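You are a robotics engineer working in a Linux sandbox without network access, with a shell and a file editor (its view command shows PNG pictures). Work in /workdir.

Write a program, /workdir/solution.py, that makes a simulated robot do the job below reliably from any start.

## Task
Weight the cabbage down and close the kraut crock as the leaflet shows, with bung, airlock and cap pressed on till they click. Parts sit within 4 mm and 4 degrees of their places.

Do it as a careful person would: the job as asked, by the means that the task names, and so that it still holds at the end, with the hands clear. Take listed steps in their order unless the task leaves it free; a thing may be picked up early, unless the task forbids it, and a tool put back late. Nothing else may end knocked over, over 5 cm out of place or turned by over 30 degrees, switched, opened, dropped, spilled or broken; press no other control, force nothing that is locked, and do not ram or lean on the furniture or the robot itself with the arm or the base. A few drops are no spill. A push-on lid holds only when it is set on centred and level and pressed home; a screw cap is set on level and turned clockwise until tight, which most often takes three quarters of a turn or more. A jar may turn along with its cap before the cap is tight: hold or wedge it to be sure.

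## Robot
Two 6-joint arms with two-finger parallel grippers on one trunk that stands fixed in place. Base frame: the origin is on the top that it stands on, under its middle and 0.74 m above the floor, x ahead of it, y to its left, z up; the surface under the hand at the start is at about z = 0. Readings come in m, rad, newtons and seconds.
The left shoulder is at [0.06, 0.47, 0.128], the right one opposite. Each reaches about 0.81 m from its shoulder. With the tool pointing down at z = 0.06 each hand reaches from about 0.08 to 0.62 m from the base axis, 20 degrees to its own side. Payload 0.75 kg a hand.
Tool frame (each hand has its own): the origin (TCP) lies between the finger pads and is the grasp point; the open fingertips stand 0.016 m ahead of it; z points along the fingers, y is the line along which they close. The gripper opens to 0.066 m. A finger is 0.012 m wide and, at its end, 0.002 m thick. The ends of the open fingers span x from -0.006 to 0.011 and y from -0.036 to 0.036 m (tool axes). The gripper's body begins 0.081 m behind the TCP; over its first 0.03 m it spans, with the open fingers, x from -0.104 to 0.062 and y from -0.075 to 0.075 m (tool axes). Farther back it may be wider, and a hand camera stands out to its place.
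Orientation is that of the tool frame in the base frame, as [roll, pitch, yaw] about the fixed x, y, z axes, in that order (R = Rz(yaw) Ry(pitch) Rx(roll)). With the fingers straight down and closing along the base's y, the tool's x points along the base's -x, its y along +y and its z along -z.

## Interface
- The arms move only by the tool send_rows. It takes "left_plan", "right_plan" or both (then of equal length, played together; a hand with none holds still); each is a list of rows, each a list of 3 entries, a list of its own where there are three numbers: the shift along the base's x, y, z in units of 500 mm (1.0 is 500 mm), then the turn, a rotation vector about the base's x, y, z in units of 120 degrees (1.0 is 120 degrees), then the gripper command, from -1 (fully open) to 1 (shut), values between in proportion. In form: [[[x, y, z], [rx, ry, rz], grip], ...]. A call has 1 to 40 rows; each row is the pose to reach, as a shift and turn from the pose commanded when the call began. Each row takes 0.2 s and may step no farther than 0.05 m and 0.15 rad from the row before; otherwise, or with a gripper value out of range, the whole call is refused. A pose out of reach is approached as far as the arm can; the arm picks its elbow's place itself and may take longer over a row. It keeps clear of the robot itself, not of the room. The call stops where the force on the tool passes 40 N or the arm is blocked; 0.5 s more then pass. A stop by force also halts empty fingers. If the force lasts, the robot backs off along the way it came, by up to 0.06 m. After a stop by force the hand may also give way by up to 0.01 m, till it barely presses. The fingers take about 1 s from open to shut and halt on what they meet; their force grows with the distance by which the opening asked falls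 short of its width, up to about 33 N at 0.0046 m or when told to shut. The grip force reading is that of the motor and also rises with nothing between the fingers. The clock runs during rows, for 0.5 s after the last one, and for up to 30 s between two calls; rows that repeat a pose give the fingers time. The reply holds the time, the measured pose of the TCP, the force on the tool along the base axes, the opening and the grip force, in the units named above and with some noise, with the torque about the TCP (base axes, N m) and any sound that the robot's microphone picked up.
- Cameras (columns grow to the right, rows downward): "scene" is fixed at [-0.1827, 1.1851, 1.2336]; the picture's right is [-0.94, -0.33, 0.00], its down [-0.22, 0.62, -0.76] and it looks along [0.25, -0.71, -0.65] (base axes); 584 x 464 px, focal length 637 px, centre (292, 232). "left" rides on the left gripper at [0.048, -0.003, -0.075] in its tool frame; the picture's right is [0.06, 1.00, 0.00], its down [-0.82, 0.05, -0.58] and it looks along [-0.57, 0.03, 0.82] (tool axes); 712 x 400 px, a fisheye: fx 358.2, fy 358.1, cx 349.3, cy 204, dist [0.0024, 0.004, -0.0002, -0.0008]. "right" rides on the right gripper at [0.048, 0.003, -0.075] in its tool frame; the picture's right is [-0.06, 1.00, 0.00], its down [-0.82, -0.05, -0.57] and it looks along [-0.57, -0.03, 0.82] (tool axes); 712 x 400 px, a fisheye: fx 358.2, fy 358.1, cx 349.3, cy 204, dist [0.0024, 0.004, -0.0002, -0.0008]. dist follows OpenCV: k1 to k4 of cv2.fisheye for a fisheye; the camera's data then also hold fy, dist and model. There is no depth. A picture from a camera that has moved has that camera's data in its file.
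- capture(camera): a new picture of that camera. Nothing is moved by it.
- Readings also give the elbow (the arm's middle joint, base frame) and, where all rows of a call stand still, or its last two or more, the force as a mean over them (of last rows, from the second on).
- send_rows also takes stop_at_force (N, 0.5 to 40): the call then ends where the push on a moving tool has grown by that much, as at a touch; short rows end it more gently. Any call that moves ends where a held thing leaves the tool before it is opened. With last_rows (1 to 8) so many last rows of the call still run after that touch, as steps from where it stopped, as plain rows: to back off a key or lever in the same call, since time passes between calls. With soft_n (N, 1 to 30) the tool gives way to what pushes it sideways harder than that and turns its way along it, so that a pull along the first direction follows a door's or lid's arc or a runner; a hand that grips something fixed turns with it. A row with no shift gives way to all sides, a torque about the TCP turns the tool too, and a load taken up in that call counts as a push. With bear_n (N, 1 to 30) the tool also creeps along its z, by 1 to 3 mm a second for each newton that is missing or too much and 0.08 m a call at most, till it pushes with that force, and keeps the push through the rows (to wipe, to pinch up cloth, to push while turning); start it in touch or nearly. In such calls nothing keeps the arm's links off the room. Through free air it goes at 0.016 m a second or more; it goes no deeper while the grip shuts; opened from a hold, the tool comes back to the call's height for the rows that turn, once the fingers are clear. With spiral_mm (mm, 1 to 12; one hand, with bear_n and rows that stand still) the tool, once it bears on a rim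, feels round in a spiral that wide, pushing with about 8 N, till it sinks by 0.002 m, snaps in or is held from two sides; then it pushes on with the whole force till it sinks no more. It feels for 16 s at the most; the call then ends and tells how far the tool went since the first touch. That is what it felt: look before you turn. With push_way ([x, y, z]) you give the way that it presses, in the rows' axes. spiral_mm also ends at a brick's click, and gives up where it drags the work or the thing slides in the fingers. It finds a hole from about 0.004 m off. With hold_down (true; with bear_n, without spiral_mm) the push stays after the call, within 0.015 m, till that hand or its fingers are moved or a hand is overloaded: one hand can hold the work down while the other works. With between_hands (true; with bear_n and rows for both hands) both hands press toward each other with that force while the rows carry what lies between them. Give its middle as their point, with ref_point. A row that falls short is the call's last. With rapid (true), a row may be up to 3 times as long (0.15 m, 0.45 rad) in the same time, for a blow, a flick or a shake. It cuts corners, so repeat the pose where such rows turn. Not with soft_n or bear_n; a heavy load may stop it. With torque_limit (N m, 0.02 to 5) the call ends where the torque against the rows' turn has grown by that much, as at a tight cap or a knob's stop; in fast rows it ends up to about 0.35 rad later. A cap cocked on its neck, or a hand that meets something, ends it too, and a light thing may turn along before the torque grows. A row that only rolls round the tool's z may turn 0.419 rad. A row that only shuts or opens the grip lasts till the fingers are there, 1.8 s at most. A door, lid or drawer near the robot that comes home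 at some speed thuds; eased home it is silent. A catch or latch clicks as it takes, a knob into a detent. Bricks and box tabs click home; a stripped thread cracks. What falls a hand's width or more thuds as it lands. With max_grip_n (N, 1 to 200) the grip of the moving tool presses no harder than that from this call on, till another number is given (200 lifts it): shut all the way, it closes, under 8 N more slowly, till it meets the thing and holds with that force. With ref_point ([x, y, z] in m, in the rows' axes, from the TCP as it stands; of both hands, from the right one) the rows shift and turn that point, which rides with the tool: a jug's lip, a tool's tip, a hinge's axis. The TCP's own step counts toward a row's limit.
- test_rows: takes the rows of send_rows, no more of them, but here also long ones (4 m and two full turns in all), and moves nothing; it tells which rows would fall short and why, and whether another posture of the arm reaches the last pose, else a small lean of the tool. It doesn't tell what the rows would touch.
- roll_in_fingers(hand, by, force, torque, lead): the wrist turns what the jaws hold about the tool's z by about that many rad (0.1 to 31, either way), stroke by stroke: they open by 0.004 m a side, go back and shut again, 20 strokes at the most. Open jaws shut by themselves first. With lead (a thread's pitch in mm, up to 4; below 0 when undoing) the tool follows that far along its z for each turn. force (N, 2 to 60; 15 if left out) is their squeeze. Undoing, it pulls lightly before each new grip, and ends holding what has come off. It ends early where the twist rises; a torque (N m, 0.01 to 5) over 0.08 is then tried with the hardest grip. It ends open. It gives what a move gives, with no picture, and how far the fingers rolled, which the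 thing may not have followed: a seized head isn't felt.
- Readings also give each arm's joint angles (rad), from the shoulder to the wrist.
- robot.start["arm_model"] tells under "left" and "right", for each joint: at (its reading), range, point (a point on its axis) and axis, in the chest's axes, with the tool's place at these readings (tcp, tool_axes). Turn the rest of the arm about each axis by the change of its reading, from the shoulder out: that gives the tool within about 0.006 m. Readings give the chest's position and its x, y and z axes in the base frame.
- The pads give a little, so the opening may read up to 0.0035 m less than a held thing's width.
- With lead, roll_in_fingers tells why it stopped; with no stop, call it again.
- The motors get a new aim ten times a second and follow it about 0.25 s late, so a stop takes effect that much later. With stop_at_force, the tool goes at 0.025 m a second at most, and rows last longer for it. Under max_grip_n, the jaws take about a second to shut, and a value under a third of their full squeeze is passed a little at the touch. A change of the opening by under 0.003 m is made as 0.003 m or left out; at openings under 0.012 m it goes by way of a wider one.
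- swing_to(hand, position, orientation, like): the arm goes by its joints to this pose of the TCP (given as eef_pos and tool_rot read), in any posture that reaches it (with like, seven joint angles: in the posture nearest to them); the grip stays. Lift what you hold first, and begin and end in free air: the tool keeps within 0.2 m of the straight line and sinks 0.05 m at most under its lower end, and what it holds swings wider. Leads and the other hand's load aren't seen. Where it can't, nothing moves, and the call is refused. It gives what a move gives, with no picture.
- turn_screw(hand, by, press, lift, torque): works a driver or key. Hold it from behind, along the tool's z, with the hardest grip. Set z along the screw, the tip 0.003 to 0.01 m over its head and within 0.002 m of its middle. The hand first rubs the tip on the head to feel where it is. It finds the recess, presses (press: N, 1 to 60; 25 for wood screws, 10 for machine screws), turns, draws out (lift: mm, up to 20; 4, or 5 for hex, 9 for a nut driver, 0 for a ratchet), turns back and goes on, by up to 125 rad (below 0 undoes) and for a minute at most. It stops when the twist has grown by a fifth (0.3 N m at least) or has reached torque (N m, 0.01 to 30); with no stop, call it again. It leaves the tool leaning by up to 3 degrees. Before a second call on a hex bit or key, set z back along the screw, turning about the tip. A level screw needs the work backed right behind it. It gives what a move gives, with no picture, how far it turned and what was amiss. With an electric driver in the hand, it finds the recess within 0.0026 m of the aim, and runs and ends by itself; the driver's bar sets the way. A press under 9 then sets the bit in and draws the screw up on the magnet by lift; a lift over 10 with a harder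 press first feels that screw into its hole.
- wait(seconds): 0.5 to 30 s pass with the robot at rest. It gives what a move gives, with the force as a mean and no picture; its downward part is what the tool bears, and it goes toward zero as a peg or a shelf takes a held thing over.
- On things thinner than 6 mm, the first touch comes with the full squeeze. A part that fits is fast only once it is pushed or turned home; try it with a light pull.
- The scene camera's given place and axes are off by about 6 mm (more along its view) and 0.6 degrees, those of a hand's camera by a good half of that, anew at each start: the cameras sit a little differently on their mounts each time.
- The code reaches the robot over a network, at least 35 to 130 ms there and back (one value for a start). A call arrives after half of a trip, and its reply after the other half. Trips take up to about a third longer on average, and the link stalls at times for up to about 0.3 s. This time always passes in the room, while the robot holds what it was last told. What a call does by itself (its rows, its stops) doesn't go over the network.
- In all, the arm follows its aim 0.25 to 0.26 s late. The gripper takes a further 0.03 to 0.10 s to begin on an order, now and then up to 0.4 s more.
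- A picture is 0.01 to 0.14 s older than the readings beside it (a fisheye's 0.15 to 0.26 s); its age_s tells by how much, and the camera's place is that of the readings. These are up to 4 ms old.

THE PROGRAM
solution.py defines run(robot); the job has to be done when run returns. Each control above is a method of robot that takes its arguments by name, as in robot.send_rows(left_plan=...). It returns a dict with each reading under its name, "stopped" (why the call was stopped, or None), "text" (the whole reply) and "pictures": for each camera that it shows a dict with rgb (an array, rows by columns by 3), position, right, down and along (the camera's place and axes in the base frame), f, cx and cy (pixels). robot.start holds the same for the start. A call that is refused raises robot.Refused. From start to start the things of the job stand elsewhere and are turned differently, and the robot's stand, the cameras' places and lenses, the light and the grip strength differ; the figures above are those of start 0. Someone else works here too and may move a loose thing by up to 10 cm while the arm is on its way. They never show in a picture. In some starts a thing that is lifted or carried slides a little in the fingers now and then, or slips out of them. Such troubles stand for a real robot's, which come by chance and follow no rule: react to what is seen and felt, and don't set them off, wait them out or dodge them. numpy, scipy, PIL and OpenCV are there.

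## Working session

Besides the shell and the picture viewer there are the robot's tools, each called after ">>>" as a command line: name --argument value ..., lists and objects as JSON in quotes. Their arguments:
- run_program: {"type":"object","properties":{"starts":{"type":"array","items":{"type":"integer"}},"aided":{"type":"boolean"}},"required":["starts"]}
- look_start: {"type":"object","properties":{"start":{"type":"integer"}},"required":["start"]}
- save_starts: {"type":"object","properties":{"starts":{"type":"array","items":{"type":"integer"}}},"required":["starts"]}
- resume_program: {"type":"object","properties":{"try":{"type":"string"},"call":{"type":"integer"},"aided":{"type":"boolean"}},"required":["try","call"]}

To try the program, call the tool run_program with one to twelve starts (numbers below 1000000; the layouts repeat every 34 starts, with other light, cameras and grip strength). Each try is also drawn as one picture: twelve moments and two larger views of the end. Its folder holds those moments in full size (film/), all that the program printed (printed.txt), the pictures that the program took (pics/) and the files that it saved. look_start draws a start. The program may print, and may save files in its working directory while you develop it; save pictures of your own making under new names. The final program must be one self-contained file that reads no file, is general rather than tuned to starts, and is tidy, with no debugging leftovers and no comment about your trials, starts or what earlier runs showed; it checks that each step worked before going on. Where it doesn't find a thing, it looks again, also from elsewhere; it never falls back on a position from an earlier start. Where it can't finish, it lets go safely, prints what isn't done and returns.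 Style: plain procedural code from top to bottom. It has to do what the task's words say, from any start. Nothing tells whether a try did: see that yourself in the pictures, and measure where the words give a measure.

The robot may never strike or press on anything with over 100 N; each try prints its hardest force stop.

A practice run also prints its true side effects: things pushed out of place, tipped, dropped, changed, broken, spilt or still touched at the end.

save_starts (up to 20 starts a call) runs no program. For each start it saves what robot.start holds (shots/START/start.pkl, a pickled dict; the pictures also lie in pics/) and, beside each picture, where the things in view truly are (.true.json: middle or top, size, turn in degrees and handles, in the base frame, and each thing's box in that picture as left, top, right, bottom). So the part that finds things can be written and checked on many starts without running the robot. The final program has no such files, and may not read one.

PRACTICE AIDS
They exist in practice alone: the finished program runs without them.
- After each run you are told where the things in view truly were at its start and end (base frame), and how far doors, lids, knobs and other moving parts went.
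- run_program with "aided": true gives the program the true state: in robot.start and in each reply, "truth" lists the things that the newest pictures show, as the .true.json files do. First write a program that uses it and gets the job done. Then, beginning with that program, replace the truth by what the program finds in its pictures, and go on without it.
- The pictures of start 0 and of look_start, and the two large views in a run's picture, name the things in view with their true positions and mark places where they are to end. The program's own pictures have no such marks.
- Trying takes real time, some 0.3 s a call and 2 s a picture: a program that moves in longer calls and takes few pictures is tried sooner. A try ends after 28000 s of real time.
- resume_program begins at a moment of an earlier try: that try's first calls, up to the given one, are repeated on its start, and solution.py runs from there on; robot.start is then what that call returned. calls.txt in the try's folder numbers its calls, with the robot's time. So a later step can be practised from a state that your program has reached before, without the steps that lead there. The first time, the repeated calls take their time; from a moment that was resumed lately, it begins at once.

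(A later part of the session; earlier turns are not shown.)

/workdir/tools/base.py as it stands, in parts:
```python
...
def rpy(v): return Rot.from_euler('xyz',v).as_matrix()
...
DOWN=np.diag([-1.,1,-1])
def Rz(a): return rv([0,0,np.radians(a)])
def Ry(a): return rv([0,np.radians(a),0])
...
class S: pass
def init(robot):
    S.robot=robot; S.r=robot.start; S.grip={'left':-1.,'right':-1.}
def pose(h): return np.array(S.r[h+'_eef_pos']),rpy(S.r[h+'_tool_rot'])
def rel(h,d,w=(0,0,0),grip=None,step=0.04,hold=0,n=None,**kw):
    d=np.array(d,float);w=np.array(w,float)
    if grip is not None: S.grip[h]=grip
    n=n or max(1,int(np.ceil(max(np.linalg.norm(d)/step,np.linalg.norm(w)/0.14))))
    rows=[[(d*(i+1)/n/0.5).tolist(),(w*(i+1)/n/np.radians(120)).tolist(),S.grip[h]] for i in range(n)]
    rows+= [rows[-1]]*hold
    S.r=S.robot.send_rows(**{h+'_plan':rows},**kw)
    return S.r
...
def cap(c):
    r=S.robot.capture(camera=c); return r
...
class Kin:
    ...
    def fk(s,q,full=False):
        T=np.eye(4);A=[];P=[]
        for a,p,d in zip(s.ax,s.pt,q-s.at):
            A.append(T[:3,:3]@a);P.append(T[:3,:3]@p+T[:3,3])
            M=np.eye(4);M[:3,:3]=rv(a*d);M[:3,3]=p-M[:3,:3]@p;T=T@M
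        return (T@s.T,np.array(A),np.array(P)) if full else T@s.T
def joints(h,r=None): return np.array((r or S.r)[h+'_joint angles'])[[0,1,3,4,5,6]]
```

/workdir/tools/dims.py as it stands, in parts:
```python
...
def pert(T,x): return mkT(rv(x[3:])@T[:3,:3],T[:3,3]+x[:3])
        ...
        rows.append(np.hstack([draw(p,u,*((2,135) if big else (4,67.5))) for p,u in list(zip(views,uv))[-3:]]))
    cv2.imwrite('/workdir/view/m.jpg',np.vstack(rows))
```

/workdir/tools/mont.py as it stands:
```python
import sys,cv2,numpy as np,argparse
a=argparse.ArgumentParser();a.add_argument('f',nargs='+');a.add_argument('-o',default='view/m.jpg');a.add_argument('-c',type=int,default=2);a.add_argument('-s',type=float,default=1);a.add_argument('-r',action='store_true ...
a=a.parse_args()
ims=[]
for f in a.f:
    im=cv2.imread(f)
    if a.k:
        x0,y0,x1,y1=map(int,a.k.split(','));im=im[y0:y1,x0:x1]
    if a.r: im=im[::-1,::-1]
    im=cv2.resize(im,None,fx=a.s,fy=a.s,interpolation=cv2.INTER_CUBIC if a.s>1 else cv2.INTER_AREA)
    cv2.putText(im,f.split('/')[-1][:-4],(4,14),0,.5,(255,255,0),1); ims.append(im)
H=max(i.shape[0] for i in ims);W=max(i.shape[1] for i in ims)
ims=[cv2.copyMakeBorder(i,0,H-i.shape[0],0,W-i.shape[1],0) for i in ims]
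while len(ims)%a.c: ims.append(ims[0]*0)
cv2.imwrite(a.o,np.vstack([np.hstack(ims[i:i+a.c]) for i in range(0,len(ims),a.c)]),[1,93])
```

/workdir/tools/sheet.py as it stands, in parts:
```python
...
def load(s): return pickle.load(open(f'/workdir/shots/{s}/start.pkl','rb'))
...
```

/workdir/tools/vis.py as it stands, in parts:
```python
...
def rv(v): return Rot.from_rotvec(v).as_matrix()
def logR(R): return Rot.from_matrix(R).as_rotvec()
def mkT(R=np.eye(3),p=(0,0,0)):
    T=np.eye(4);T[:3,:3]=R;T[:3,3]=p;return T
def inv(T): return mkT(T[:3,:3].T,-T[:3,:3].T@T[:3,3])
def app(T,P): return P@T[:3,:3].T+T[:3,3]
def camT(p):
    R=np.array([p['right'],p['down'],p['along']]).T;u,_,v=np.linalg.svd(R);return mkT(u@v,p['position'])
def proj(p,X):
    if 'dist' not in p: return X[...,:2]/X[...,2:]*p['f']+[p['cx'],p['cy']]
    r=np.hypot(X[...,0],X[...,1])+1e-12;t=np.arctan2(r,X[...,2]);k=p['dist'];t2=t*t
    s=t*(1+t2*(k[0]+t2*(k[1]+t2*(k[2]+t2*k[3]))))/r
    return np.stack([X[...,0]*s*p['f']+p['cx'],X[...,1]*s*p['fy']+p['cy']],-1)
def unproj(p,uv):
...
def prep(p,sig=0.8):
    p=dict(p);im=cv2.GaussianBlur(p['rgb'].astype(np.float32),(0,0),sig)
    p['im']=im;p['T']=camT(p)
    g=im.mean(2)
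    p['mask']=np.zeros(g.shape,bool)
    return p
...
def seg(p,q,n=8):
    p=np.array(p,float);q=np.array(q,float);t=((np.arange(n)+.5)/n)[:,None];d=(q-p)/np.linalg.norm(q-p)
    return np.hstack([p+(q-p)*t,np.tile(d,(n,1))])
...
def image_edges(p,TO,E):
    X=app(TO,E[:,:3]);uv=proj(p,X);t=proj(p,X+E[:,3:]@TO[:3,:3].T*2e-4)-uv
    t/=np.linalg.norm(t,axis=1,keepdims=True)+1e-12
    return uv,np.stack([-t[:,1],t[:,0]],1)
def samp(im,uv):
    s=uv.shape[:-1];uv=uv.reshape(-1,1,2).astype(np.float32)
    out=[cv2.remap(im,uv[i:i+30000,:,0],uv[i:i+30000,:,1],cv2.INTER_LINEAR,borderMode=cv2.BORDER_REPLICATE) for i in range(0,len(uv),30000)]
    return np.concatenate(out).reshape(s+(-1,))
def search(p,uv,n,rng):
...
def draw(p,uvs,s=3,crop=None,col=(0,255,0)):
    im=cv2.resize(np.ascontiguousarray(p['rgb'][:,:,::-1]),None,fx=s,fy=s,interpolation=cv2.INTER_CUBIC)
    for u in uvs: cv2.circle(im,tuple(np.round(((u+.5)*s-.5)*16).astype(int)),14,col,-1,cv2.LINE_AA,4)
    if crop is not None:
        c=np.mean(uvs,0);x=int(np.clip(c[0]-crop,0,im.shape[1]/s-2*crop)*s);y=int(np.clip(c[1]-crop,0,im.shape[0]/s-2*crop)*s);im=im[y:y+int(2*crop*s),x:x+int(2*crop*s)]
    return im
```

```bash
cd /workdir; cat > tools/cal2.py <<'E'
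import pickle,sys,numpy as np,cv2
sys.path.insert(0,'/workdir/tools')
from vis import *
import dims as D
from scipy.optimize import least_squares
def holes(r1=.045,r2=.0255,a=0):
    return np.array([[r*np.cos(b+k*2*np.pi/n),r*np.sin(b+k*2*np.pi/n),0.01] for n,r,b in((12,r1,0),(6,r2,a)) for k in range(n)])
def blobs(p):
    g=(p['rgb'][:,:,0].astype(np.float32)/255)**2.2
    bg=cv2.morphologyEx(cv2.GaussianBlur(g,(0,0),0.7),cv2.MORPH_CLOSE,cv2.getStructuringElement(cv2.MORPH_ELLIPSE,(15,15)))
    d=1-g/(bg+1e-3);n,lab,st,c=cv2.connectedComponentsWithStats((d>0.5).astype(np.uint8));o=[]
    for i in range(1,n):
        if 6<st[i,4]<120 and max(st[i,2:4])<14:
            x,y,w,h=st[i,:4];sl=np.s_[max(y-2,0):y+h+2,max(x-2,0):x+w+2];W=np.clip(d[sl]-0.2,0,0.6);Y,X=np.mgrid[:d.shape[0],:d.shape[1]]
            if bg[sl].mean()>0.15:o.append([(W*X[sl]).sum()/W.sum(),(W*Y[sl]).sum()/W.sum()])
    return np.array(o)
for run in sys.argv[1:]:
    L=pickle.load(open(f'/workdir/runs/{run}/log.pkl','rb'));F=pickle.load(open(f'/workdir/runs/{run}/fit.pkl','rb'))
    H=holes();B=[blobs(l['pic']) for l in L]
    for it in range(3):
        err=[[] for _ in H]
        for l,f,b in zip(L,F,B):
            p=l['pic'];best=None
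            for dy in((0,-6,6,-3,3) if it==0 else (0,)):
                T=f['TO']@mkT(rv([0,0,np.radians(dy)]))
                for gate in(8,4,2):
                    dd=np.linalg.norm(proj(p,app(T,H))[:,None]-b[None],axis=2);k=dd.argmin(1);v=dd.min(1)<gate
                    if v.sum()<6:break
                    o=least_squares(lambda x:(proj(p,app(D.pert(T,x),H[v]))-b[k[v]]).ravel(),np.zeros(6),loss='cauchy',f_scale=gate/8,x_scale=1e-3);T=D.pert(T,o.x)
                else:
                    sc=(np.minimum(np.linalg.norm(proj(p,app(T,H))[:,None]-b[None],axis=2).min(1),1.5)).mean()
                    if best is None or sc<best[0]:best=(sc,T,v,k,np.median(abs(o.fun)))
            if best is None: f['res']=9;f['n']=0;continue
            _,T,v,k,f['res']=best;f['TO']=T;f['n']=v.sum();I=inv(T)
            for j in np.where(v)[0]:
                d=I[:3,:3]@unproj(p,b[k[j]]);err[j].append((I[:3,3]+d*(0.01-I[2,3])/d[2]-H[j])[:2])
        e=np.array([np.median(x,0) for x in err]);H[:,:2]+=e
    print(np.round(np.hypot(H[:,0],H[:,1])*1000,2),np.round(np.degrees(np.arctan2(H[:,1],H[:,0])),1))
    print([(round(float(f['res']),2),int(f['n'])) for f in F][::4])
    for f in F[:24]:
        W=f['cam']@f['TO'];T=f['T']
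        if run.endswith('t6'):print(f['tag'],np.round((W[:3,3]-T[:3,3])*1000,1),np.round(np.degrees(logR(W[:3,:3]@T[:3,:3].T)),2))
    pickle.dump(F,open(f'/workdir/runs/{run}/fit2.pkl','wb'))
E
python3 tools/cal2.py 006_start6 006_start1 006_start12
```

```text
[44.98 44.98 44.97 45.01 44.99 45.   44.98 44.95 44.97 44.95 44.98 44.99
 25.55 25.52 25.55 25.57 25.53 25.55] [  -0.    30.    60.    89.9  120.   150.  -180.  -150.  -120.   -90.
  -60.   -30.    -0.    60.   120.1  180.  -119.9  -60. ]
[(0.06, 18), (0.04, 18), (0.07, 18), (0.05, 16), (0.08, 18), (0.05, 18), (0.06, 18), (0.06, 18), (0.06, 18), (0.05, 18), (0.03, 17), (0.07, 18), (0.07, 18), (0.07, 18)]
out01 [ 11.5  10.8 -13.5] [ 3.12 -1.17 -3.18]
back01 [ 10.1  11.7 -14.5] [ 3.15 -1.08 -3.12]
out0-1 [  8.2  12.7 -15.6] [ 3.4  -1.02 -3.16]
back0-1 [  9.7  11.8 -14.9] [ 3.16 -1.19 -3.16]
out11 [  9.5  11.  -14. ] [ 3.24 -1.09 -3.26]
back11 [ 10.   11.6 -14.6] [ 3.17 -1.15 -3.16]
out1-1 [ 10.8  12.4 -15.1] [ 3.44 -1.17 -3.01]
back1-1 [ 10.3  11.8 -14.6] [ 3.53 -1.32 -3.06]
out21 [  8.9  10.3 -14.7] [ 3.23 -1.16 -3.32]
back21 [ 10.   11.7 -15.1] [ 3.12 -1.27 -3.15]
out2-1 [ 10.9  13.1 -14.7] [ 3.37 -1.11 -3.03]
back2-1 [ 10.1  12.1 -14.5] [ 3.55 -1.04 -3.15]
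out31 [ 10.4  10.2 -13.6] [ 3.29 -1.35 -3.43]
back31 [ 10.2  11.6 -14.4] [ 3.2  -1.12 -3.16]
out3-1 [ 10.2  13.2 -15. ] [ 3.24 -1.19 -2.87]
back3-1 [ 10.6  11.7 -14.8] [ 3.11 -1.11 -3.11]
out41 [  9.   11.1 -14.9] [ 3.28 -1.18 -3.05]
back41 [  9.9  11.6 -14.6] [ 3.15 -1.09 -3.14]
out4-1 [ 11.7  12.1 -14.1] [ 3.28 -1.25 -3.19]
back4-1 [ 10.2  11.6 -14.6] [ 3.28 -1.09 -3.11]
out51 [ 10.5  11.9 -14.9] [ 3.25 -1.27 -3.1 ]
back51 [  9.8  11.7 -14.6] [ 3.35 -1.12 -3.18]
out5-1 [ 10.   11.7 -14.6] [ 3.25 -1.26 -3.13]
back5-1 [  9.9  11.7 -14.6] [ 3.15 -1.03 -3.17]
[44.98 45.   44.96 44.98 45.   45.01 44.97 44.93 44.99 44.99 44.98 45.01
 25.67 25.55 25.55 25.56 25.53 25.61] [-1.000e-01  3.000e+01  6.000e+01  9.000e+01  1.201e+02  1.500e+02
  1.800e+02 -1.500e+02 -1.200e+02 -9.000e+01 -6.000e+01 -3.000e+01
 -2.000e-01  6.010e+01  1.200e+02  1.800e+02 -1.200e+02 -6.000e+01]
[(0.07, 18), (0.07, 18), (0.09, 17), (0.08, 18), (0.06, 17), (0.1, 18), (0.08, 18), (0.06, 18), (0.04, 18), (0.06, 18), (0.06, 17), (0.08, 17), (0.06, 18), (0.06, 18)]
[44.95 44.96 45.01 45.03 45.   44.94 45.02 44.97 44.99 44.94 44.98 44.96
 25.54 25.54 25.56 25.53 25.51 25.54] [-0.000e+00  3.000e+01  6.000e+01  9.000e+01  1.200e+02  1.500e+02
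  1.800e+02 -1.501e+02 -1.200e+02 -9.000e+01 -6.000e+01 -3.000e+01
  1.000e-01  6.000e+01  1.200e+02  1.799e+02 -1.200e+02 -5.990e+01]
[(0.06, 17), (0.06, 17), (0.06, 17), (0.06, 13), (0.08, 17), (0.06, 17), (0.06, 18), (0.08, 18), (0.08, 18), (0.09, 18), (0.06, 18), (0.04, 17), (0.06, 18), (0.06, 18)]
```

```bash
cd /workdir; cat > tools/cal3.py <<'E'
import pickle,sys,numpy as np,cv2
sys.path.insert(0,'/workdir/tools')
from vis import *
import dims as D
from base import Kin,joints,rpy
from scipy.optimize import least_squares
np.set_printoptions(suppress=True,linewidth=160,precision=2)
for run in sys.argv[1:]:
    F=[f for f in pickle.load(open(f'/workdir/runs/{run}/fit2.pkl','rb')) if f['res']<0.15 and f['n']>=12]
    K=Kin(F[0]['model']['left']);T0=F[0]['T']
    for f in F:
        f['q']=joints('left',f['r']);f['fk'],A,P=K.fk(f['q'],True)
        com=[(P[1]+P[2])/2,(P[2]+P[4])/2,P[5]*0.7+0.3*f['fk'][:3,3]];m=[0.8,0.9,1.0]
        f['tau']=np.array([sum(np.cross(c-P[j],[0,0,-9.81*mm])@A[j] for i,(c,mm) in enumerate(zip(com,m)) if j<=[1,3,5][i]) for j in range(6)])
    for name,use in(('off',[0]),('off+cam',[0,1]),('tool6',[1]),('off+cam+sag',[0,1,2]),('off+cam+sag+scale',[0,1,2,3]),('+gain',[0,1,2,3,4])):
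        def res(x,raw=False):
            dq,c,sag,s,o,gain=x[:6]*(0 in use),x[6:12]*(1 in use),x[12:18]*(2 in use),x[18]*(3 in use),x[19:22],x[22:28]*(4 in use)
            T=D.pert(T0,np.r_[o[:2],0,0,0,o[2]]);r=[]
            for f in F:
                A=K.fk(f['q']+dq+sag*f['tau']+gain*(f['q']-F[0]['q']));C=A@mkT(rv(c[3:]),c[:3])@inv(f['fk'])@f['cam'];TO=f['TO'].copy();TO[:3,3]=(TO[:3,3]+TO[:3,2]*0.01)*(1+s)-TO[:3,2]*0.01
                W=C@TO;r.append(np.r_[(W[:3,3]-T[:3,3])*1000,np.degrees(logR(W[:3,:3]@T[:3,:3].T))*3])
            if raw: return np.array(r)/[1,1,1,3,3,3]
            return np.r_[np.ravel(r),x[:6]/0.05*.3,x[6:9]/0.003*.3,x[9:12]/0.02*.3,x[12:18]/0.03*.3,x[18]/0.01*.3,x[19:21]/0.0003*.3,x[21]/0.005*.3,x[22:]/0.02*.3]
        o=least_squares(res,np.zeros(28),x_scale=1e-3,loss='soft_l1');x=o.x
        print(run,len(F),name,'rms',np.sqrt((res(x,True)**2).mean(0)),'\n     dq',np.degrees(x[:6]),'cam',x[6:9]*1000,np.degrees(x[9:12]),'sag',np.degrees(x[12:18]),'s',round(x[18],4),np.degrees(x[22:]) if 4 in use else '')
    print(F[0]['tau'])
E
python3 tools/cal3.py 006_start6 006_start1 006_start12
```

```text
006_start6 54 off rms [2.13 2.6  1.05 0.19 0.25 0.2 ] 
     dq [ 0.54 -0.17 -2.41  3.03  0.42  1.41] cam [-0. -0. -0.] [ 0. -0. -0.] sag [ 0. -0.  0. -0.  0. -0.] s -0.0 
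006_start6 54 off+cam rms [0.37 0.36 0.82 0.16 0.16 0.09] 
     dq [-0.25 -0.38 -0.39  3.09 -1.23  1.43] cam [ 4.11 -0.96 -9.77] [-0.14 -0.12 -0.22] sag [ 0.  0. -0.  0.  0. -0.] s -0.0 
006_start6 54 tool6 rms [4.22 2.12 3.34 2.61 2.04 0.43] 
     dq [0. 0. 0. 0. 0. 0.] cam [ 10.78  11.04 -12.27] [ 2.4  -1.63 -2.19] sag [ 0.  0.  0.  0. -0. -0.] s 0.0 
006_start6 54 off+cam+sag rms [0.35 0.37 0.61 0.15 0.16 0.09] 
     dq [-0.29 -0.28  2.13  3.12 -1.26  1.46] cam [  4.04  -1.12 -10.04] [-0.17 -0.15 -0.23] sag [-0.   -0.03 -0.59  0.01  0.37 -0.  ] s 0.0 
006_start6 54 off+cam+sag+scale rms [0.24 0.26 0.38 0.15 0.16 0.06] 
     dq [-0.51 -0.92  0.82  3.1  -1.78  1.4 ] cam [ 0.75 -1.09 -6.17] [-0.18 -0.05 -0.22] sag [ 0.    0.05 -0.08 -0.04 -0.09 -0.01] s -0.0244 
006_start6 54 +gain rms [0.22 0.23 0.38 0.16 0.16 0.06] 
     dq [-0.59 -0.7   1.04  3.1  -1.83  1.38] cam [ 0.66 -1.04 -5.46] [-0.18 -0.04 -0.22] sag [ 0.   -0.07 -0.08  0.13  0.03 -0.  ] s -0.0284 [ 0.04  0.56 -0.4   0.15 -0.3  -0.01]
[ 0.    3.18  4.07  0.   -0.1  -0.  ]
006_start1 54 off rms [2.82 3.2  0.85 0.27 0.19 0.2 ] 
     dq [-0.39 -0.16 -2.36 -0.69  4.08 -0.99] cam [-0. -0. -0.] [ 0.  0. -0.] sag [ 0. -0. -0.  0.  0.  0.] s -0.0 
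006_start1 54 off+cam rms [0.34 0.4  0.72 0.21 0.17 0.09] 
     dq [-0.77 -0.1  -0.49 -0.64  2.3  -0.33] cam [  4.24  -1.79 -10.2 ] [-0.1  -0.05  0.05] sag [ 0. -0.  0. -0.  0. -0.] s -0.0 
006_start1 54 tool6 rms [2.34 1.04 2.13 1.34 0.92 0.19] 
     dq [0. 0. 0. 0. 0. 0.] cam [ -2.42  -3.61 -13.85] [-0.66  1.37  1.13] sag [-0. -0.  0. -0.  0. -0.] s 0.0 
006_start1 54 off+cam+sag rms [0.28 0.3  0.61 0.21 0.17 0.08] 
     dq [-0.7   0.46  1.11 -0.61  2.14 -0.29] cam [  4.12  -1.9  -11.23] [-0.1  -0.12  0.05] sag [-0.   -0.06 -0.4  -0.32  0.03 -0.  ] s -0.0 
006_start1 54 off+cam+sag+scale rms [0.2  0.21 0.42 0.2  0.16 0.07] 
     dq [-0.8  -0.04 -0.21 -0.61  1.71 -0.29] cam [ 1.56 -1.84 -8.29] [-0.12 -0.05  0.05] sag [-0.   -0.    0.06 -0.36 -0.45  0.  ] s -0.0186 
006_start1 54 +gain rms [0.18 0.26 0.4  0.19 0.16 0.07] 
     dq [-0.66  0.39 -1.66 -0.61  2.29 -0.26] cam [ 1.97 -1.96 -7.39] [-0.12 -0.11  0.04] sag [ 0.   -0.05  0.24 -0.29 -0.8  -0.  ] s -0.0115 [ 0.19  0.63  0.48  0.02 -0.11 -0.01]
[ 0.    3.98  4.07  0.   -0.09  0.  ]
006_start12 54 off rms [1.34 2.38 0.88 0.23 0.24 0.14] 
     dq [ 0.42 -0.06 -1.98  2.21  0.5   0.24] cam [-0.  0.  0.] [-0. -0.  0.] sag [ 0.  0. -0. -0. -0. -0.] s -0.0 
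006_start12 54 off+cam rms [0.39 0.35 0.79 0.15 0.15 0.06] 
     dq [ 0.17 -0.21 -0.67  2.26 -0.56 -0.97] cam [ 2.53  1.76 -6.33] [-0.18  0.02  0.15] sag [-0. -0. -0.  0. -0.  0.] s -0.0 
006_start12 54 tool6 rms [2.51 1.69 2.35 1.77 1.56 0.3 ] 
     dq [0. 0. 0. 0. 0. 0.] cam [ 7.13 10.32 -9.8 ] [ 1.58 -1.06  0.91] sag [ 0. -0.  0.  0.  0. -0.] s 0.0 
006_start12 54 off+cam+sag rms [0.38 0.33 0.55 0.15 0.15 0.07] 
     dq [ 0.15 -0.05  1.7   2.28 -0.46 -0.94] cam [ 2.52  1.62 -6.04] [-0.2  -0.02  0.15] sag [ 0.   -0.03 -0.59  0.2   0.42 -0.  ] s 0.0 
006_start12 54 off+cam+sag+scale rms [0.24 0.25 0.31 0.14 0.15 0.05] 
     dq [ 0.01 -0.71  0.28  2.26 -1.   -0.95] cam [-0.77  1.61 -2.04] [-0.2   0.07  0.15] sag [ 0.    0.04 -0.05  0.15 -0.14  0.  ] s -0.0241 
006_start12 54 +gain rms [0.2  0.23 0.3  0.14 0.15 0.05] 
     dq [-0.03  0.31 -0.42  2.26 -0.99 -0.95] cam [-0.88  1.61 -1.18] [-0.2   0.07  0.15] sag [-0.   -0.24  0.14  0.32 -0.28  0.  ] s -0.0273 [ 0.08  1.66 -0.33  0.19 -0.39  0.01]
[ 0.    3.97  4.07  0.01 -0.1  -0.  ]
```

```bash
cd /workdir; cat > tools/cal4.py <<'E'
import pickle,sys,numpy as np,cv2
sys.path.insert(0,'/workdir/tools')
from vis import *
import dims as D
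from base import Kin,joints,rpy
from scipy.optimize import least_squares
np.set_printoptions(suppress=True,linewidth=160,precision=2)
R=[]
for run in sys.argv[1:]:
    F=[f for f in pickle.load(open(f'/workdir/runs/{run}/fit2.pkl','rb')) if f['res']<0.15 and f['n']>=12]
    K=Kin(F[0]['model']['left']);a=[];b=[];c=[]
    for f in F:
        f['q']=joints('left',f['r']);f['fk'],A,P=K.fk(f['q'],True);f['e']=mkT(rpy(f['r']['left_tool_rot']),f['r']['left_eef_pos'])
        com=[(P[1]+P[2])/2,(P[2]+P[4])/2,P[5]*0.7+0.3*f['fk'][:3,3]];m=[0.8,0.9,1.0]
        f['tau']=np.array([sum(np.cross(c-P[j],[0,0,-9.81*mm])@A[j] for i,(c,mm) in enumerate(zip(com,m)) if j<=[1,3,5][i]) for j in range(6)])
        v=lambda T:np.r_[T[:3,3]*1000,np.degrees(logR(T[:3,:3]))]
        a.append(v(inv(f['fk'])@f['e']));b.append(v(inv(f['e'])@f['cam']));c.append(v(inv(f['fk'])@f['cam']))
    print('fk-e',np.mean(a,0),np.std(a,0),'\ne-cam',np.mean(b,0),np.std(b,0),'\nfk-cam',np.std(c,0))
    m=np.mean(b,0);M=mkT(rv(np.radians(m[3:])),m[:3]/1000);R.append((F,K,M))
for src in('cam','e'):
    def res(X,raw=False):
        s,h,sag=X[0],X[1],X[2:8];out=[sag/0.03*.3];rr=[]
        for k,(F,K,M) in enumerate(R):
            x=X[8+15*k:23+15*k];dq,c,o=x[:6],x[6:12],x[12:15]
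            T=D.pert(F[0]['T'],np.r_[o[:2],h,0,0,o[2]]);r=[]
            for f in F:
                A=K.fk(f['q']+dq+sag*f['tau']);C=A@mkT(rv(c[3:]),c[:3])@inv(f['fk'])@(f['cam'] if src=='cam' else f['e']@M);TO=f['TO'].copy();TO[:3,3]=(TO[:3,3]+TO[:3,2]*0.01)*(1+s)-TO[:3,2]*0.01
                W=C@TO;r.append(np.r_[(W[:3,3]-T[:3,3])*1000,np.degrees(logR(W[:3,:3]@T[:3,:3].T))*2])
            rr+=r;out+=[np.ravel(r),x[:6]/0.03*.3,x[6:9]/0.002*.3,x[9:12]/0.004*.3,o[:2]/0.0003*.3,o[2:]/0.005*.3]
        return np.array(rr)/[1,1,1,2,2,2] if raw else np.concatenate(out)
    o=least_squares(res,np.zeros(8+15*len(R)),x_scale=1e-3,loss='soft_l1');X=o.x
    print(src,'rms',np.sqrt((res(X,True)**2).mean(0)),'scale',X[0].round(4),'h',X[1].round(4),'sag deg/Nm',np.degrees(X[2:8]))
    for k in range(len(R)): x=X[8+15*k:];print('   dq',np.degrees(x[:6]),'cam',x[6:9]*1000,np.degrees(x[9:12]))
E
python3 tools/cal4.py 006_start6 006_start1 006_start12
```

```text
fk-e [ 0.08 -0.08 -0.04  0.   -0.01  0.02] [0.19 0.22 0.25 0.05 0.07 0.05] 
e-cam [ 47.8   -3.26 -75.   -28.08 -26.48  83.67] [0.3  0.42 0.16 0.05 0.05 0.05] 
fk-cam [0.35 0.42 0.25 0.05 0.06 0.06]
fk-e [0.03 0.03 0.03 0.   0.01 0.  ] [0.22 0.23 0.27 0.04 0.06 0.06] 
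e-cam [ 48.25  -2.47 -75.07 -28.05 -26.44  83.69] [0.46 0.53 0.19 0.05 0.05 0.03] 
fk-cam [0.46 0.52 0.24 0.06 0.06 0.05]
fk-e [-0.04  0.05 -0.08 -0.01 -0.03 -0.  ] [0.2  0.27 0.24 0.06 0.06 0.06] 
e-cam [ 48.3   -2.65 -74.96 -28.09 -26.48  83.59] [0.43 0.38 0.15 0.05 0.06 0.04] 
fk-cam [0.47 0.49 0.25 0.06 0.07 0.04]
cam rms [0.21 0.23 0.35 0.18 0.16 0.06] scale -0.0231 h -0.0017 sag deg/Nm [-0.    0.03 -0.01  0.11 -0.05  0.  ]
   dq [-0.39 -0.71  0.36  3.05 -1.75  1.61] cam [ 0.95 -0.91 -4.61] [-0.14 -0.09 -0.03]
   dq [-0.85 -0.39  0.19 -0.64  1.78 -0.4 ] cam [ 1.01 -1.69 -4.92] [-0.11 -0.02  0.01]
   dq [ 0.07 -0.57  0.11  2.23 -1.1  -1.02] cam [-0.68  1.65 -1.18] [-0.17  0.06  0.02]
e rms [0.24 0.25 0.34 0.18 0.17 0.06] scale -0.0229 h -0.0022 sag deg/Nm [ 0.    0.03 -0.01  0.06 -0.06  0.  ]
   dq [-0.33 -0.71  0.42  3.07 -1.79  1.6 ] cam [ 1.04 -0.55 -4.29] [-0.15 -0.07 -0.03]
   dq [-0.91 -0.36  0.2  -0.64  1.8  -0.3 ] cam [ 0.69 -2.21 -4.54] [-0.11 -0.04  0.01]
   dq [ 0.03 -0.55  0.12  2.26 -1.15 -1.  ] cam [-0.92  1.38 -0.7 ] [-0.19  0.08  0.02]
```

```bash
cd /workdir
cat > solution.py <<'E'
import sys,os,pickle
sys.path.insert(0,'/workdir/tools')
import numpy as np
def run(robot):
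    import base as B
    from base import go,DOWN,Ry,Rz,S,cap,lookat,azim,Kin,joints,rel,logR
    B.init(robot)
    log=[]
    def shot(h,tag):
        r=cap(h); log.append(dict(tag=tag,h=h,pic=r['pictures'][h],r={k:v for k,v in S.r.items() if k not in('pictures','truth')},model=robot.start['arm_model']))
    def mv(h,p,R,**kw):
        p0,R0=B.pose(h); rel(h,np.array(p)-p0,logR(R@R0.T),**kw)
    mv('right',[0.28,-0.25,0.27],Rz(90)@Ry(-58)@DOWN);mv('right',[0.28,-0.13,0.27],Rz(90)@Ry(-58)@DOWN)
    for yaw,g in((0,-1),(-90,-1),(-180,-1),(-90,1),(-45,-1)):
        mv('left',[0.28,0.08,0.22],Rz(yaw)@DOWN,grip=g,hold=5);shot('right','hand')
    mv('left',[0.4,0.1,0.26],Ry(-20)@DOWN)
    mv('right',[0.4,-0.14,0.26],Ry(-20)@DOWN)
    for h in('left','right'):
      for g in(-1,-0.6,-0.2,0.2,0.6,1):
        rel(h,[0,0,0],grip=g,hold=5);shot(h,'finger');print(g,S.r[h+'_width'],S.r[h+'_grasp_force'])
    pickle.dump(log,open('log.pkl','wb'))
E
```

```text
(no output)
```

>>> run_program --starts '[1]' --aided true

```text
start 1: the program ran to its end; ended at 53 s after 38 calls; force stops 0; side effects: none; picture: runs/007_start1/film.png
truly, at the start (base frame, m): kraut crock middle [0.232, -0.001, 0.066], turned -88.0 degrees; wooden follower middle [0.215, 0.169, 0.022], turned -76.0 degrees; half weight middle [0.197, 0.338, 0.017], turned -14.0 degrees; half weight middle [0.539, 0.336, 0.017], turned -77.0 degrees; rubber gasket middle [0.426, 0.109, 0.018], turned -103.0 degrees; crock lid middle [0.243, -0.212, 0.019], turned -88.0 degrees; red float middle [0.203, -0.415, 0.017], turned -146.0 degrees; rubber bung middle [0.252, -0.327, 0.014], turned -138.0 degrees; airlock middle [0.361, -0.418, 0.018], turned -109.0 degrees; airlock cap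 middle [0.378, -0.273, 0.007], turned 90.0 degrees; ring rest middle [0.426, 0.109, 0.008], turned -103.0 degrees; pickling salt box middle [0.3, -0.55, 0.055], turned -98.0 degrees; kraut tamper middle [0.48, -0.52, 0.127], turned -90.0 degrees; leaflet middle [0.636, 0.007, 0.133], turned -88.0 degrees; drying block middle [0.405, -0.165, 0.015], turned -90.0 degrees
truly, at the end (base frame, m): kraut crock middle [0.232, -0.001, 0.066], turned -88.0 degrees; wooden follower middle [0.215, 0.169, 0.022], turned -76.0 degrees; half weight middle [0.197, 0.338, 0.017], turned -14.0 degrees; half weight middle [0.539, 0.336, 0.017], turned -77.0 degrees; rubber gasket middle [0.426, 0.109, 0.018], turned -103.0 degrees; crock lid middle [0.243, -0.212, 0.019], turned -88.0 degrees; red float middle [0.203, -0.415, 0.017], turned -146.0 degrees; rubber bung middle [0.252, -0.327, 0.014], turned -138.0 degrees; airlock middle [0.361, -0.418, 0.018], turned -109.0 degrees; airlock cap middle [0.378, -0.273, 0.007], turned 90.0 degrees; drying block middle [0.405, -0.165, 0.015], turned -90.0 degrees; ring rest middle [0.426, 0.109, 0.008], turned -103.0 degrees; leaflet middle [0.636, 0.007, 0.133], turned -88.0 degrees; kraut tamper middle [0.48, -0.52, 0.127], turned -90.0 degrees
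-1 0.0659 0.0
-0.6 0.0531 0.1
-0.2 0.04 0.1
0.2 0.0259 0.1
0.6 0.0131 0.0
1 0.0 26.5
-1 0.0659 0.0
-0.6 0.0531 0.1
-0.2 0.04 0.0
0.2 0.0259 0.0
0.6 0.0131 0.0
1 0.0 25.9
```

```bash
cd /workdir; D=$(ls -d runs/*_start1 | tail -1); echo $D; R=($(ls $D/pics/*_right.png)); L=($(ls $D/pics/*_left.png)); python3 tools/mont.py -r -c 2 ${R[@]:1:4} ${L[1]} ${L[4]} -o view/a.jpg
```

```text
runs/007_start1
```

View /workdir/view/a.jpg

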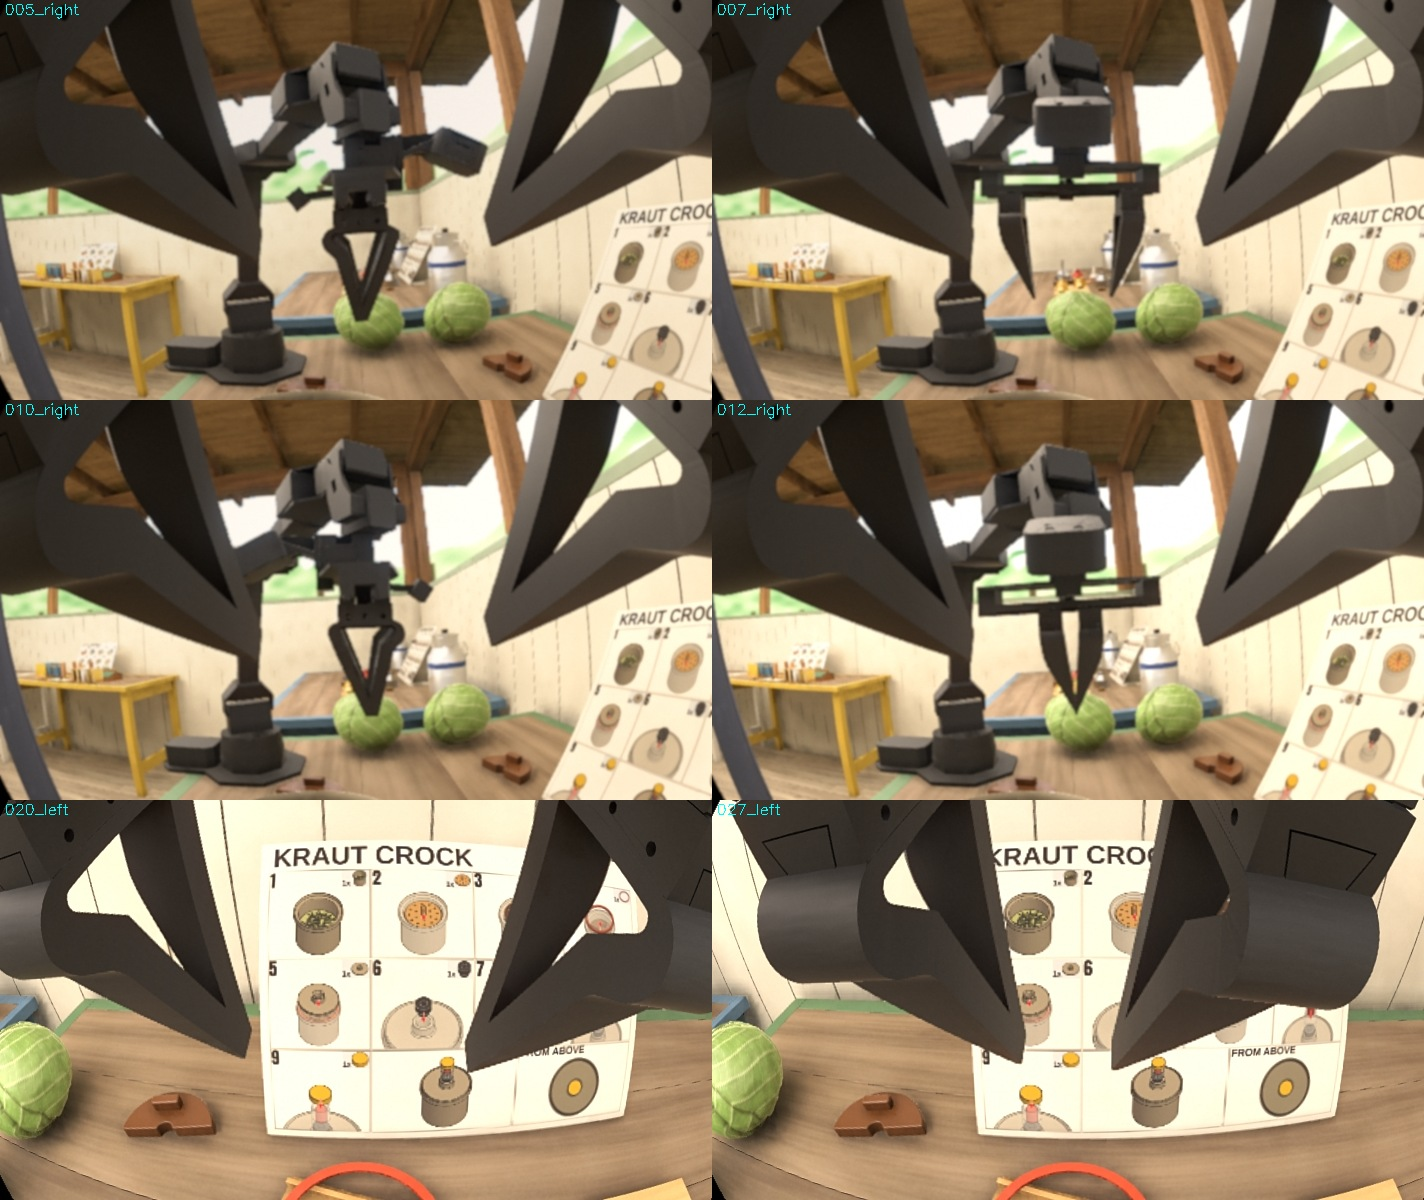

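```bash
cd /workdir; cat > tools/handgeo.py <<'E'
import pickle,sys,numpy as np,cv2
sys.path.insert(0,'/workdir/tools')
from vis import *
from base import rpy
L=pickle.load(open('/workdir/runs/007_start1/log.pkl','rb'))
def plane(p,T,o,a,b,ra,rb,s):
    A,B=np.meshgrid(np.arange(*ra,s),np.arange(*rb,s));P=np.array(o)+A[...,None]*np.array(a)+B[...,None]*np.array(b)
    uv=proj(p,app(inv(camT(p))@T,P)).astype(np.float32);im=cv2.remap(p['rgb'][:,:,::-1].copy(),uv[...,0],uv[...,1],cv2.INTER_CUBIC)
    im=(255*(im/255.)**0.6).astype(np.uint8);st=0.02 if s>0.0003 else 0.01
    for v in np.arange(np.ceil(ra[0]/st),ra[1]/st)*st: x=int((v-ra[0])/s);im[::3,x]=(0,255,255);cv2.putText(im,str(round(v*1000)),(x+1,12),0,.4,(0,0,255))
    for v in np.arange(np.ceil(rb[0]/st),rb[1]/st)*st: y=int((v-rb[0])/s);im[y,::3]=(0,255,255);cv2.putText(im,str(round(v*1000)),(1,y),0,.4,(0,0,255))
    return im
tool=lambda l,h:mkT(rpy(l['r'][h+'_tool_rot']),l['r'][h+'_eef_pos'])
X,Y,Z=np.eye(3)
a=[plane(L[0]['pic'],tool(L[0],'left'),(0,0,0),X,Z,(-.13,.09),(-.2,.04),.0004),plane(L[3]['pic'],tool(L[3],'left'),(0,0,0),Y,Z,(-.11,.11),(-.2,.04),.0004),plane(L[1]['pic'],tool(L[1],'left'),(0,0,0),Y,Z,(-.11,.11),(-.2,.04),.0004)]
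b=[]
for i,sg in((5,1),(5,-1),(11,1)):
    l=L[i];h=l['h'];b.append(plane(l['pic'],tool(l,h),(0,sg*l['r'][h+'_width']/2,0),X,Z,(-.055,.055),(-.09,.03),.0002))
cv2.imwrite('/workdir/view/m.jpg',np.vstack([np.hstack([i[:600,:550] for i in a]),np.hstack([i[:600,:550] for i in b])]))
E
python3 tools/handgeo.py
```

```text
(no output)
```

View /workdir/view/m.jpg

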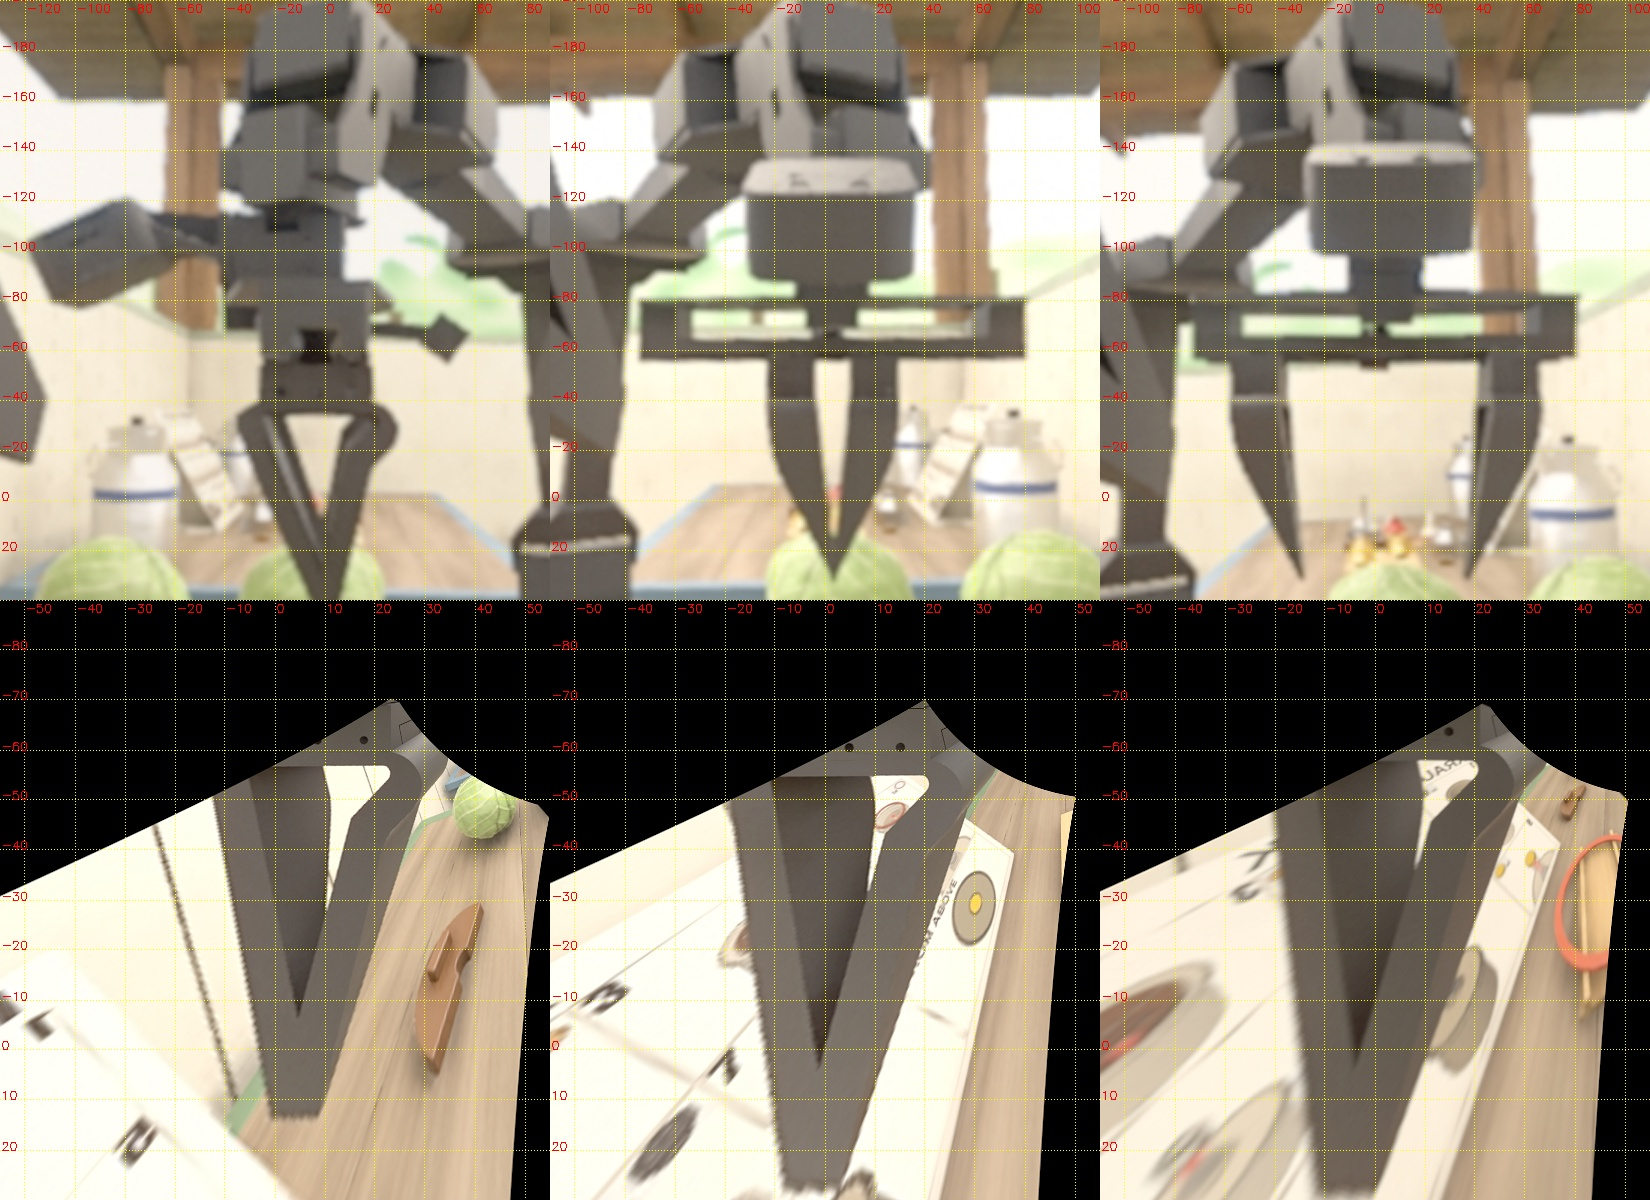

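```bash
cd /workdir; cat > tools/fing.py <<'E'
import pickle,sys,numpy as np,cv2
sys.path.insert(0,'/workdir/tools')
from vis import *
import dims as D
from base import rpy
from scipy.optimize import least_squares
from scipy.sparse import lil_matrix
np.set_printoptions(suppress=True,linewidth=160,precision=2)
V=[]
tool=lambda r,h:mkT(rpy(r[h+'_tool_rot']),r[h+'_eef_pos'])
MM={'left':[],'right':[]}
for s in range(34):
    d=pickle.load(open(f'/workdir/shots/{s}/start.pkl','rb'))
    for h in MM: V.append((prep(d['pictures'][h]),h,d[h+'_width'],len(V)));C=inv(tool(d,h))@camT(d['pictures'][h]);MM[h].append(np.r_[C[:3,3],logR(C[:3,:3])])
for h in MM: m=np.mean(MM[h],0);print(h,m[:3]*1000,m[3:]*1000);MM[h]=mkT(rv(m[3:]),m[:3])
for l in pickle.load(open('/workdir/runs/007_start1/log.pkl','rb'))[5:]:
    if l['r'][l['h']+'_width']>0.02: V.append((prep(l['pic']),l['h'],l['r'][l['h']+'_width'],2 if l['h']=='left' else 3))
d=np.array([.008,0,.016, -.003,0,.016, -.015,.003, .008,.002,.016, .020,.018])
def lines(d,w):
    o=[]
    for s in(1,-1):
        f=lambda x,y,z:[x,s*(y+w/2),z]
        o+=[seg(f(*d[0:3]),f(*d[3:6]),8)[1:-1],seg(f(*d[3:6]),f(d[6],d[7],-.03),16)[1:],seg(f(*d[8:11]),f(d[11],d[12],-.02),16)[1:]]
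    return np.vstack(o)
X=np.zeros((68,6))
def TO(h,x): return inv(mkT(rv(x[3:]),x[:3])@MM[h]) if 0 else inv(mkT(rv(x[3:])@MM[h][:3,:3],MM[h][:3,3]+x[:3]))
for p,h,w,k in V[:68]:
    dark=cv2.GaussianBlur(p['im'].max(2),(0,0),1.5);best=None;E=lines(d,w)
    G=np.stack(np.meshgrid(*[np.arange(-6,6.1,1)/1000]*3),-1).reshape(-1,3)
    T=TO(h,np.zeros(6));uv,n=image_edges(p,T,E);U=proj(p,app(T,E[None,:,:3]-G[:,None]))
    a=np.log(samp(dark,U+n*3)[...,0]+10)-np.log(samp(dark,U-n*3)[...,0]+10);sg=np.r_[[1]*21,[-1]*15,[-1]*21,[1]*15]
    sc=np.clip(a*sg,-.6,.6).sum(1);sc=abs(sc)-(G**2).sum(1)*4e4;X[k,:3]=G[sc.argmax()]
for rng in(8,6,4,3,2,2):
    obs=[]
    for p,h,w,k in V:
        uv,n=image_edges(p,TO(h,X[k]),lines(d,w));off,g=search(p,uv,n,rng);obs.append((uv+n*off[:,None],n,np.minimum(g/12,1)))
    def res(x):
        dd=x[:13];Y=x[13:].reshape(68,6)
        return np.concatenate([((proj(p,app(TO(h,Y[k]),lines(dd,w)[:,:3]))-q)*n).sum(1)*g for (p,h,w,k),(q,n,g) in zip(V,obs)]+[(Y/([.002]*3+[.003]*3)*.5).ravel(),(dd-d)*100])
    S=lil_matrix((72*len(V)+408+13,421),dtype=int);S[:,:13]=1
    for i,(p,h,w,k) in enumerate(V): S[72*i:72*i+72,13+6*k:19+6*k]=1
    for i in range(408): S[72*len(V)+i,13+i]=1
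    o=least_squares(res,np.r_[d,X.ravel()],jac_sparsity=S,x_scale=1e-3,loss='soft_l1',f_scale=.5,max_nfev=12);d=o.x[:13];X=o.x[13:].reshape(68,6)
    print(d*1000,np.median(abs(o.fun)))
print(X[0::2].mean(0)*1000,X[0::2].std(0)*1000,X[1::2].mean(0)*1000,X[1::2].std(0)*1000,abs(X).max(0)*1000)
print(X[[2,12,24],:3]*1000)
print(np.round([np.median(abs(o.fun[72*i:72*i+72])) for i in range(len(V))],2))
cv2.imwrite('/workdir/view/m.jpg',np.vstack([draw(p,image_edges(p,TO(h,X[k]),lines(d,w))[0],2)[200:560,200:1224] for p,h,w,k in (V[0],V[71])]))
E
python3 tools/fing.py
```

```text
left [ 48.22  -2.81 -75.04] [-490.23 -461.7  1459.84]
right [ 47.97   3.05 -73.59] [-468.81 -498.13 1574.69]
[  8.02  -0.33  17.56  -1.43  -0.1   17.07 -18.51   4.73   8.44   2.48  15.17  19.31  16.25] 0.41284581393676306
[  4.81   0.06  17.82  -1.09  -0.05  18.04 -18.84   4.97  12.62   8.34   3.34  18.38  14.62] 0.2895621553772744
[  3.54  -0.09  17.9   -1.06  -0.05  17.95 -18.79   4.98  12.28   8.59   1.77  17.48  15.78] 0.23011173177502497
[  3.89  -0.1   17.21  -1.19   0.01  17.49 -18.43   4.82  11.88   8.73   1.94  16.45  17.73] 0.10712386369853122
[  5.85  -0.14  17.05  -1.2   -0.01  17.41 -18.43   4.81  11.81   8.51   2.16  16.24  18.12] 0.09445276003763438
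[  7.96  -0.07  17.21  -1.14  -0.03  17.41 -18.43   4.82  11.04   6.71   6.24  16.22  18.2 ] 0.09482452151331557
[-0.   -0.12  0.89 -2.32  0.18 -0.41] [2.37 1.99 3.06 3.23 3.4  5.25] [ 0.15  0.33 -0.84  0.    0.19  2.89] [2.53 2.32 2.6  2.83 3.14 4.44] [ 6.03  5.7   7.13  8.46 11.04 21.44]
[[ 1.94 -2.43 -2.35]
 [ 1.22 -1.08 -2.18]
 [ 0.07  1.15  1.01]]
[0.06 0.08 0.1  0.11 0.07 0.09 0.19 0.1  0.07 0.08 0.09 0.11 0.13 0.1  0.08 0.07 0.11 0.08 0.1  0.07 0.08 0.05 0.09 0.08 0.09 0.08 0.07 0.06 0.09 0.06 0.08
 0.07 0.09 0.06 0.08 0.07 0.12 0.09 0.1  0.08 0.29 0.11 0.08 0.06 0.08 0.08 0.07 0.06 0.08 0.05 0.1  0.07 0.07 0.21 0.09 0.08 0.1  0.1  0.07 0.09 0.13 0.08
 0.11 0.07 0.11 0.09 0.1  0.06 0.1  0.17 0.09 0.1  0.16 0.2  0.12 0.15]
```

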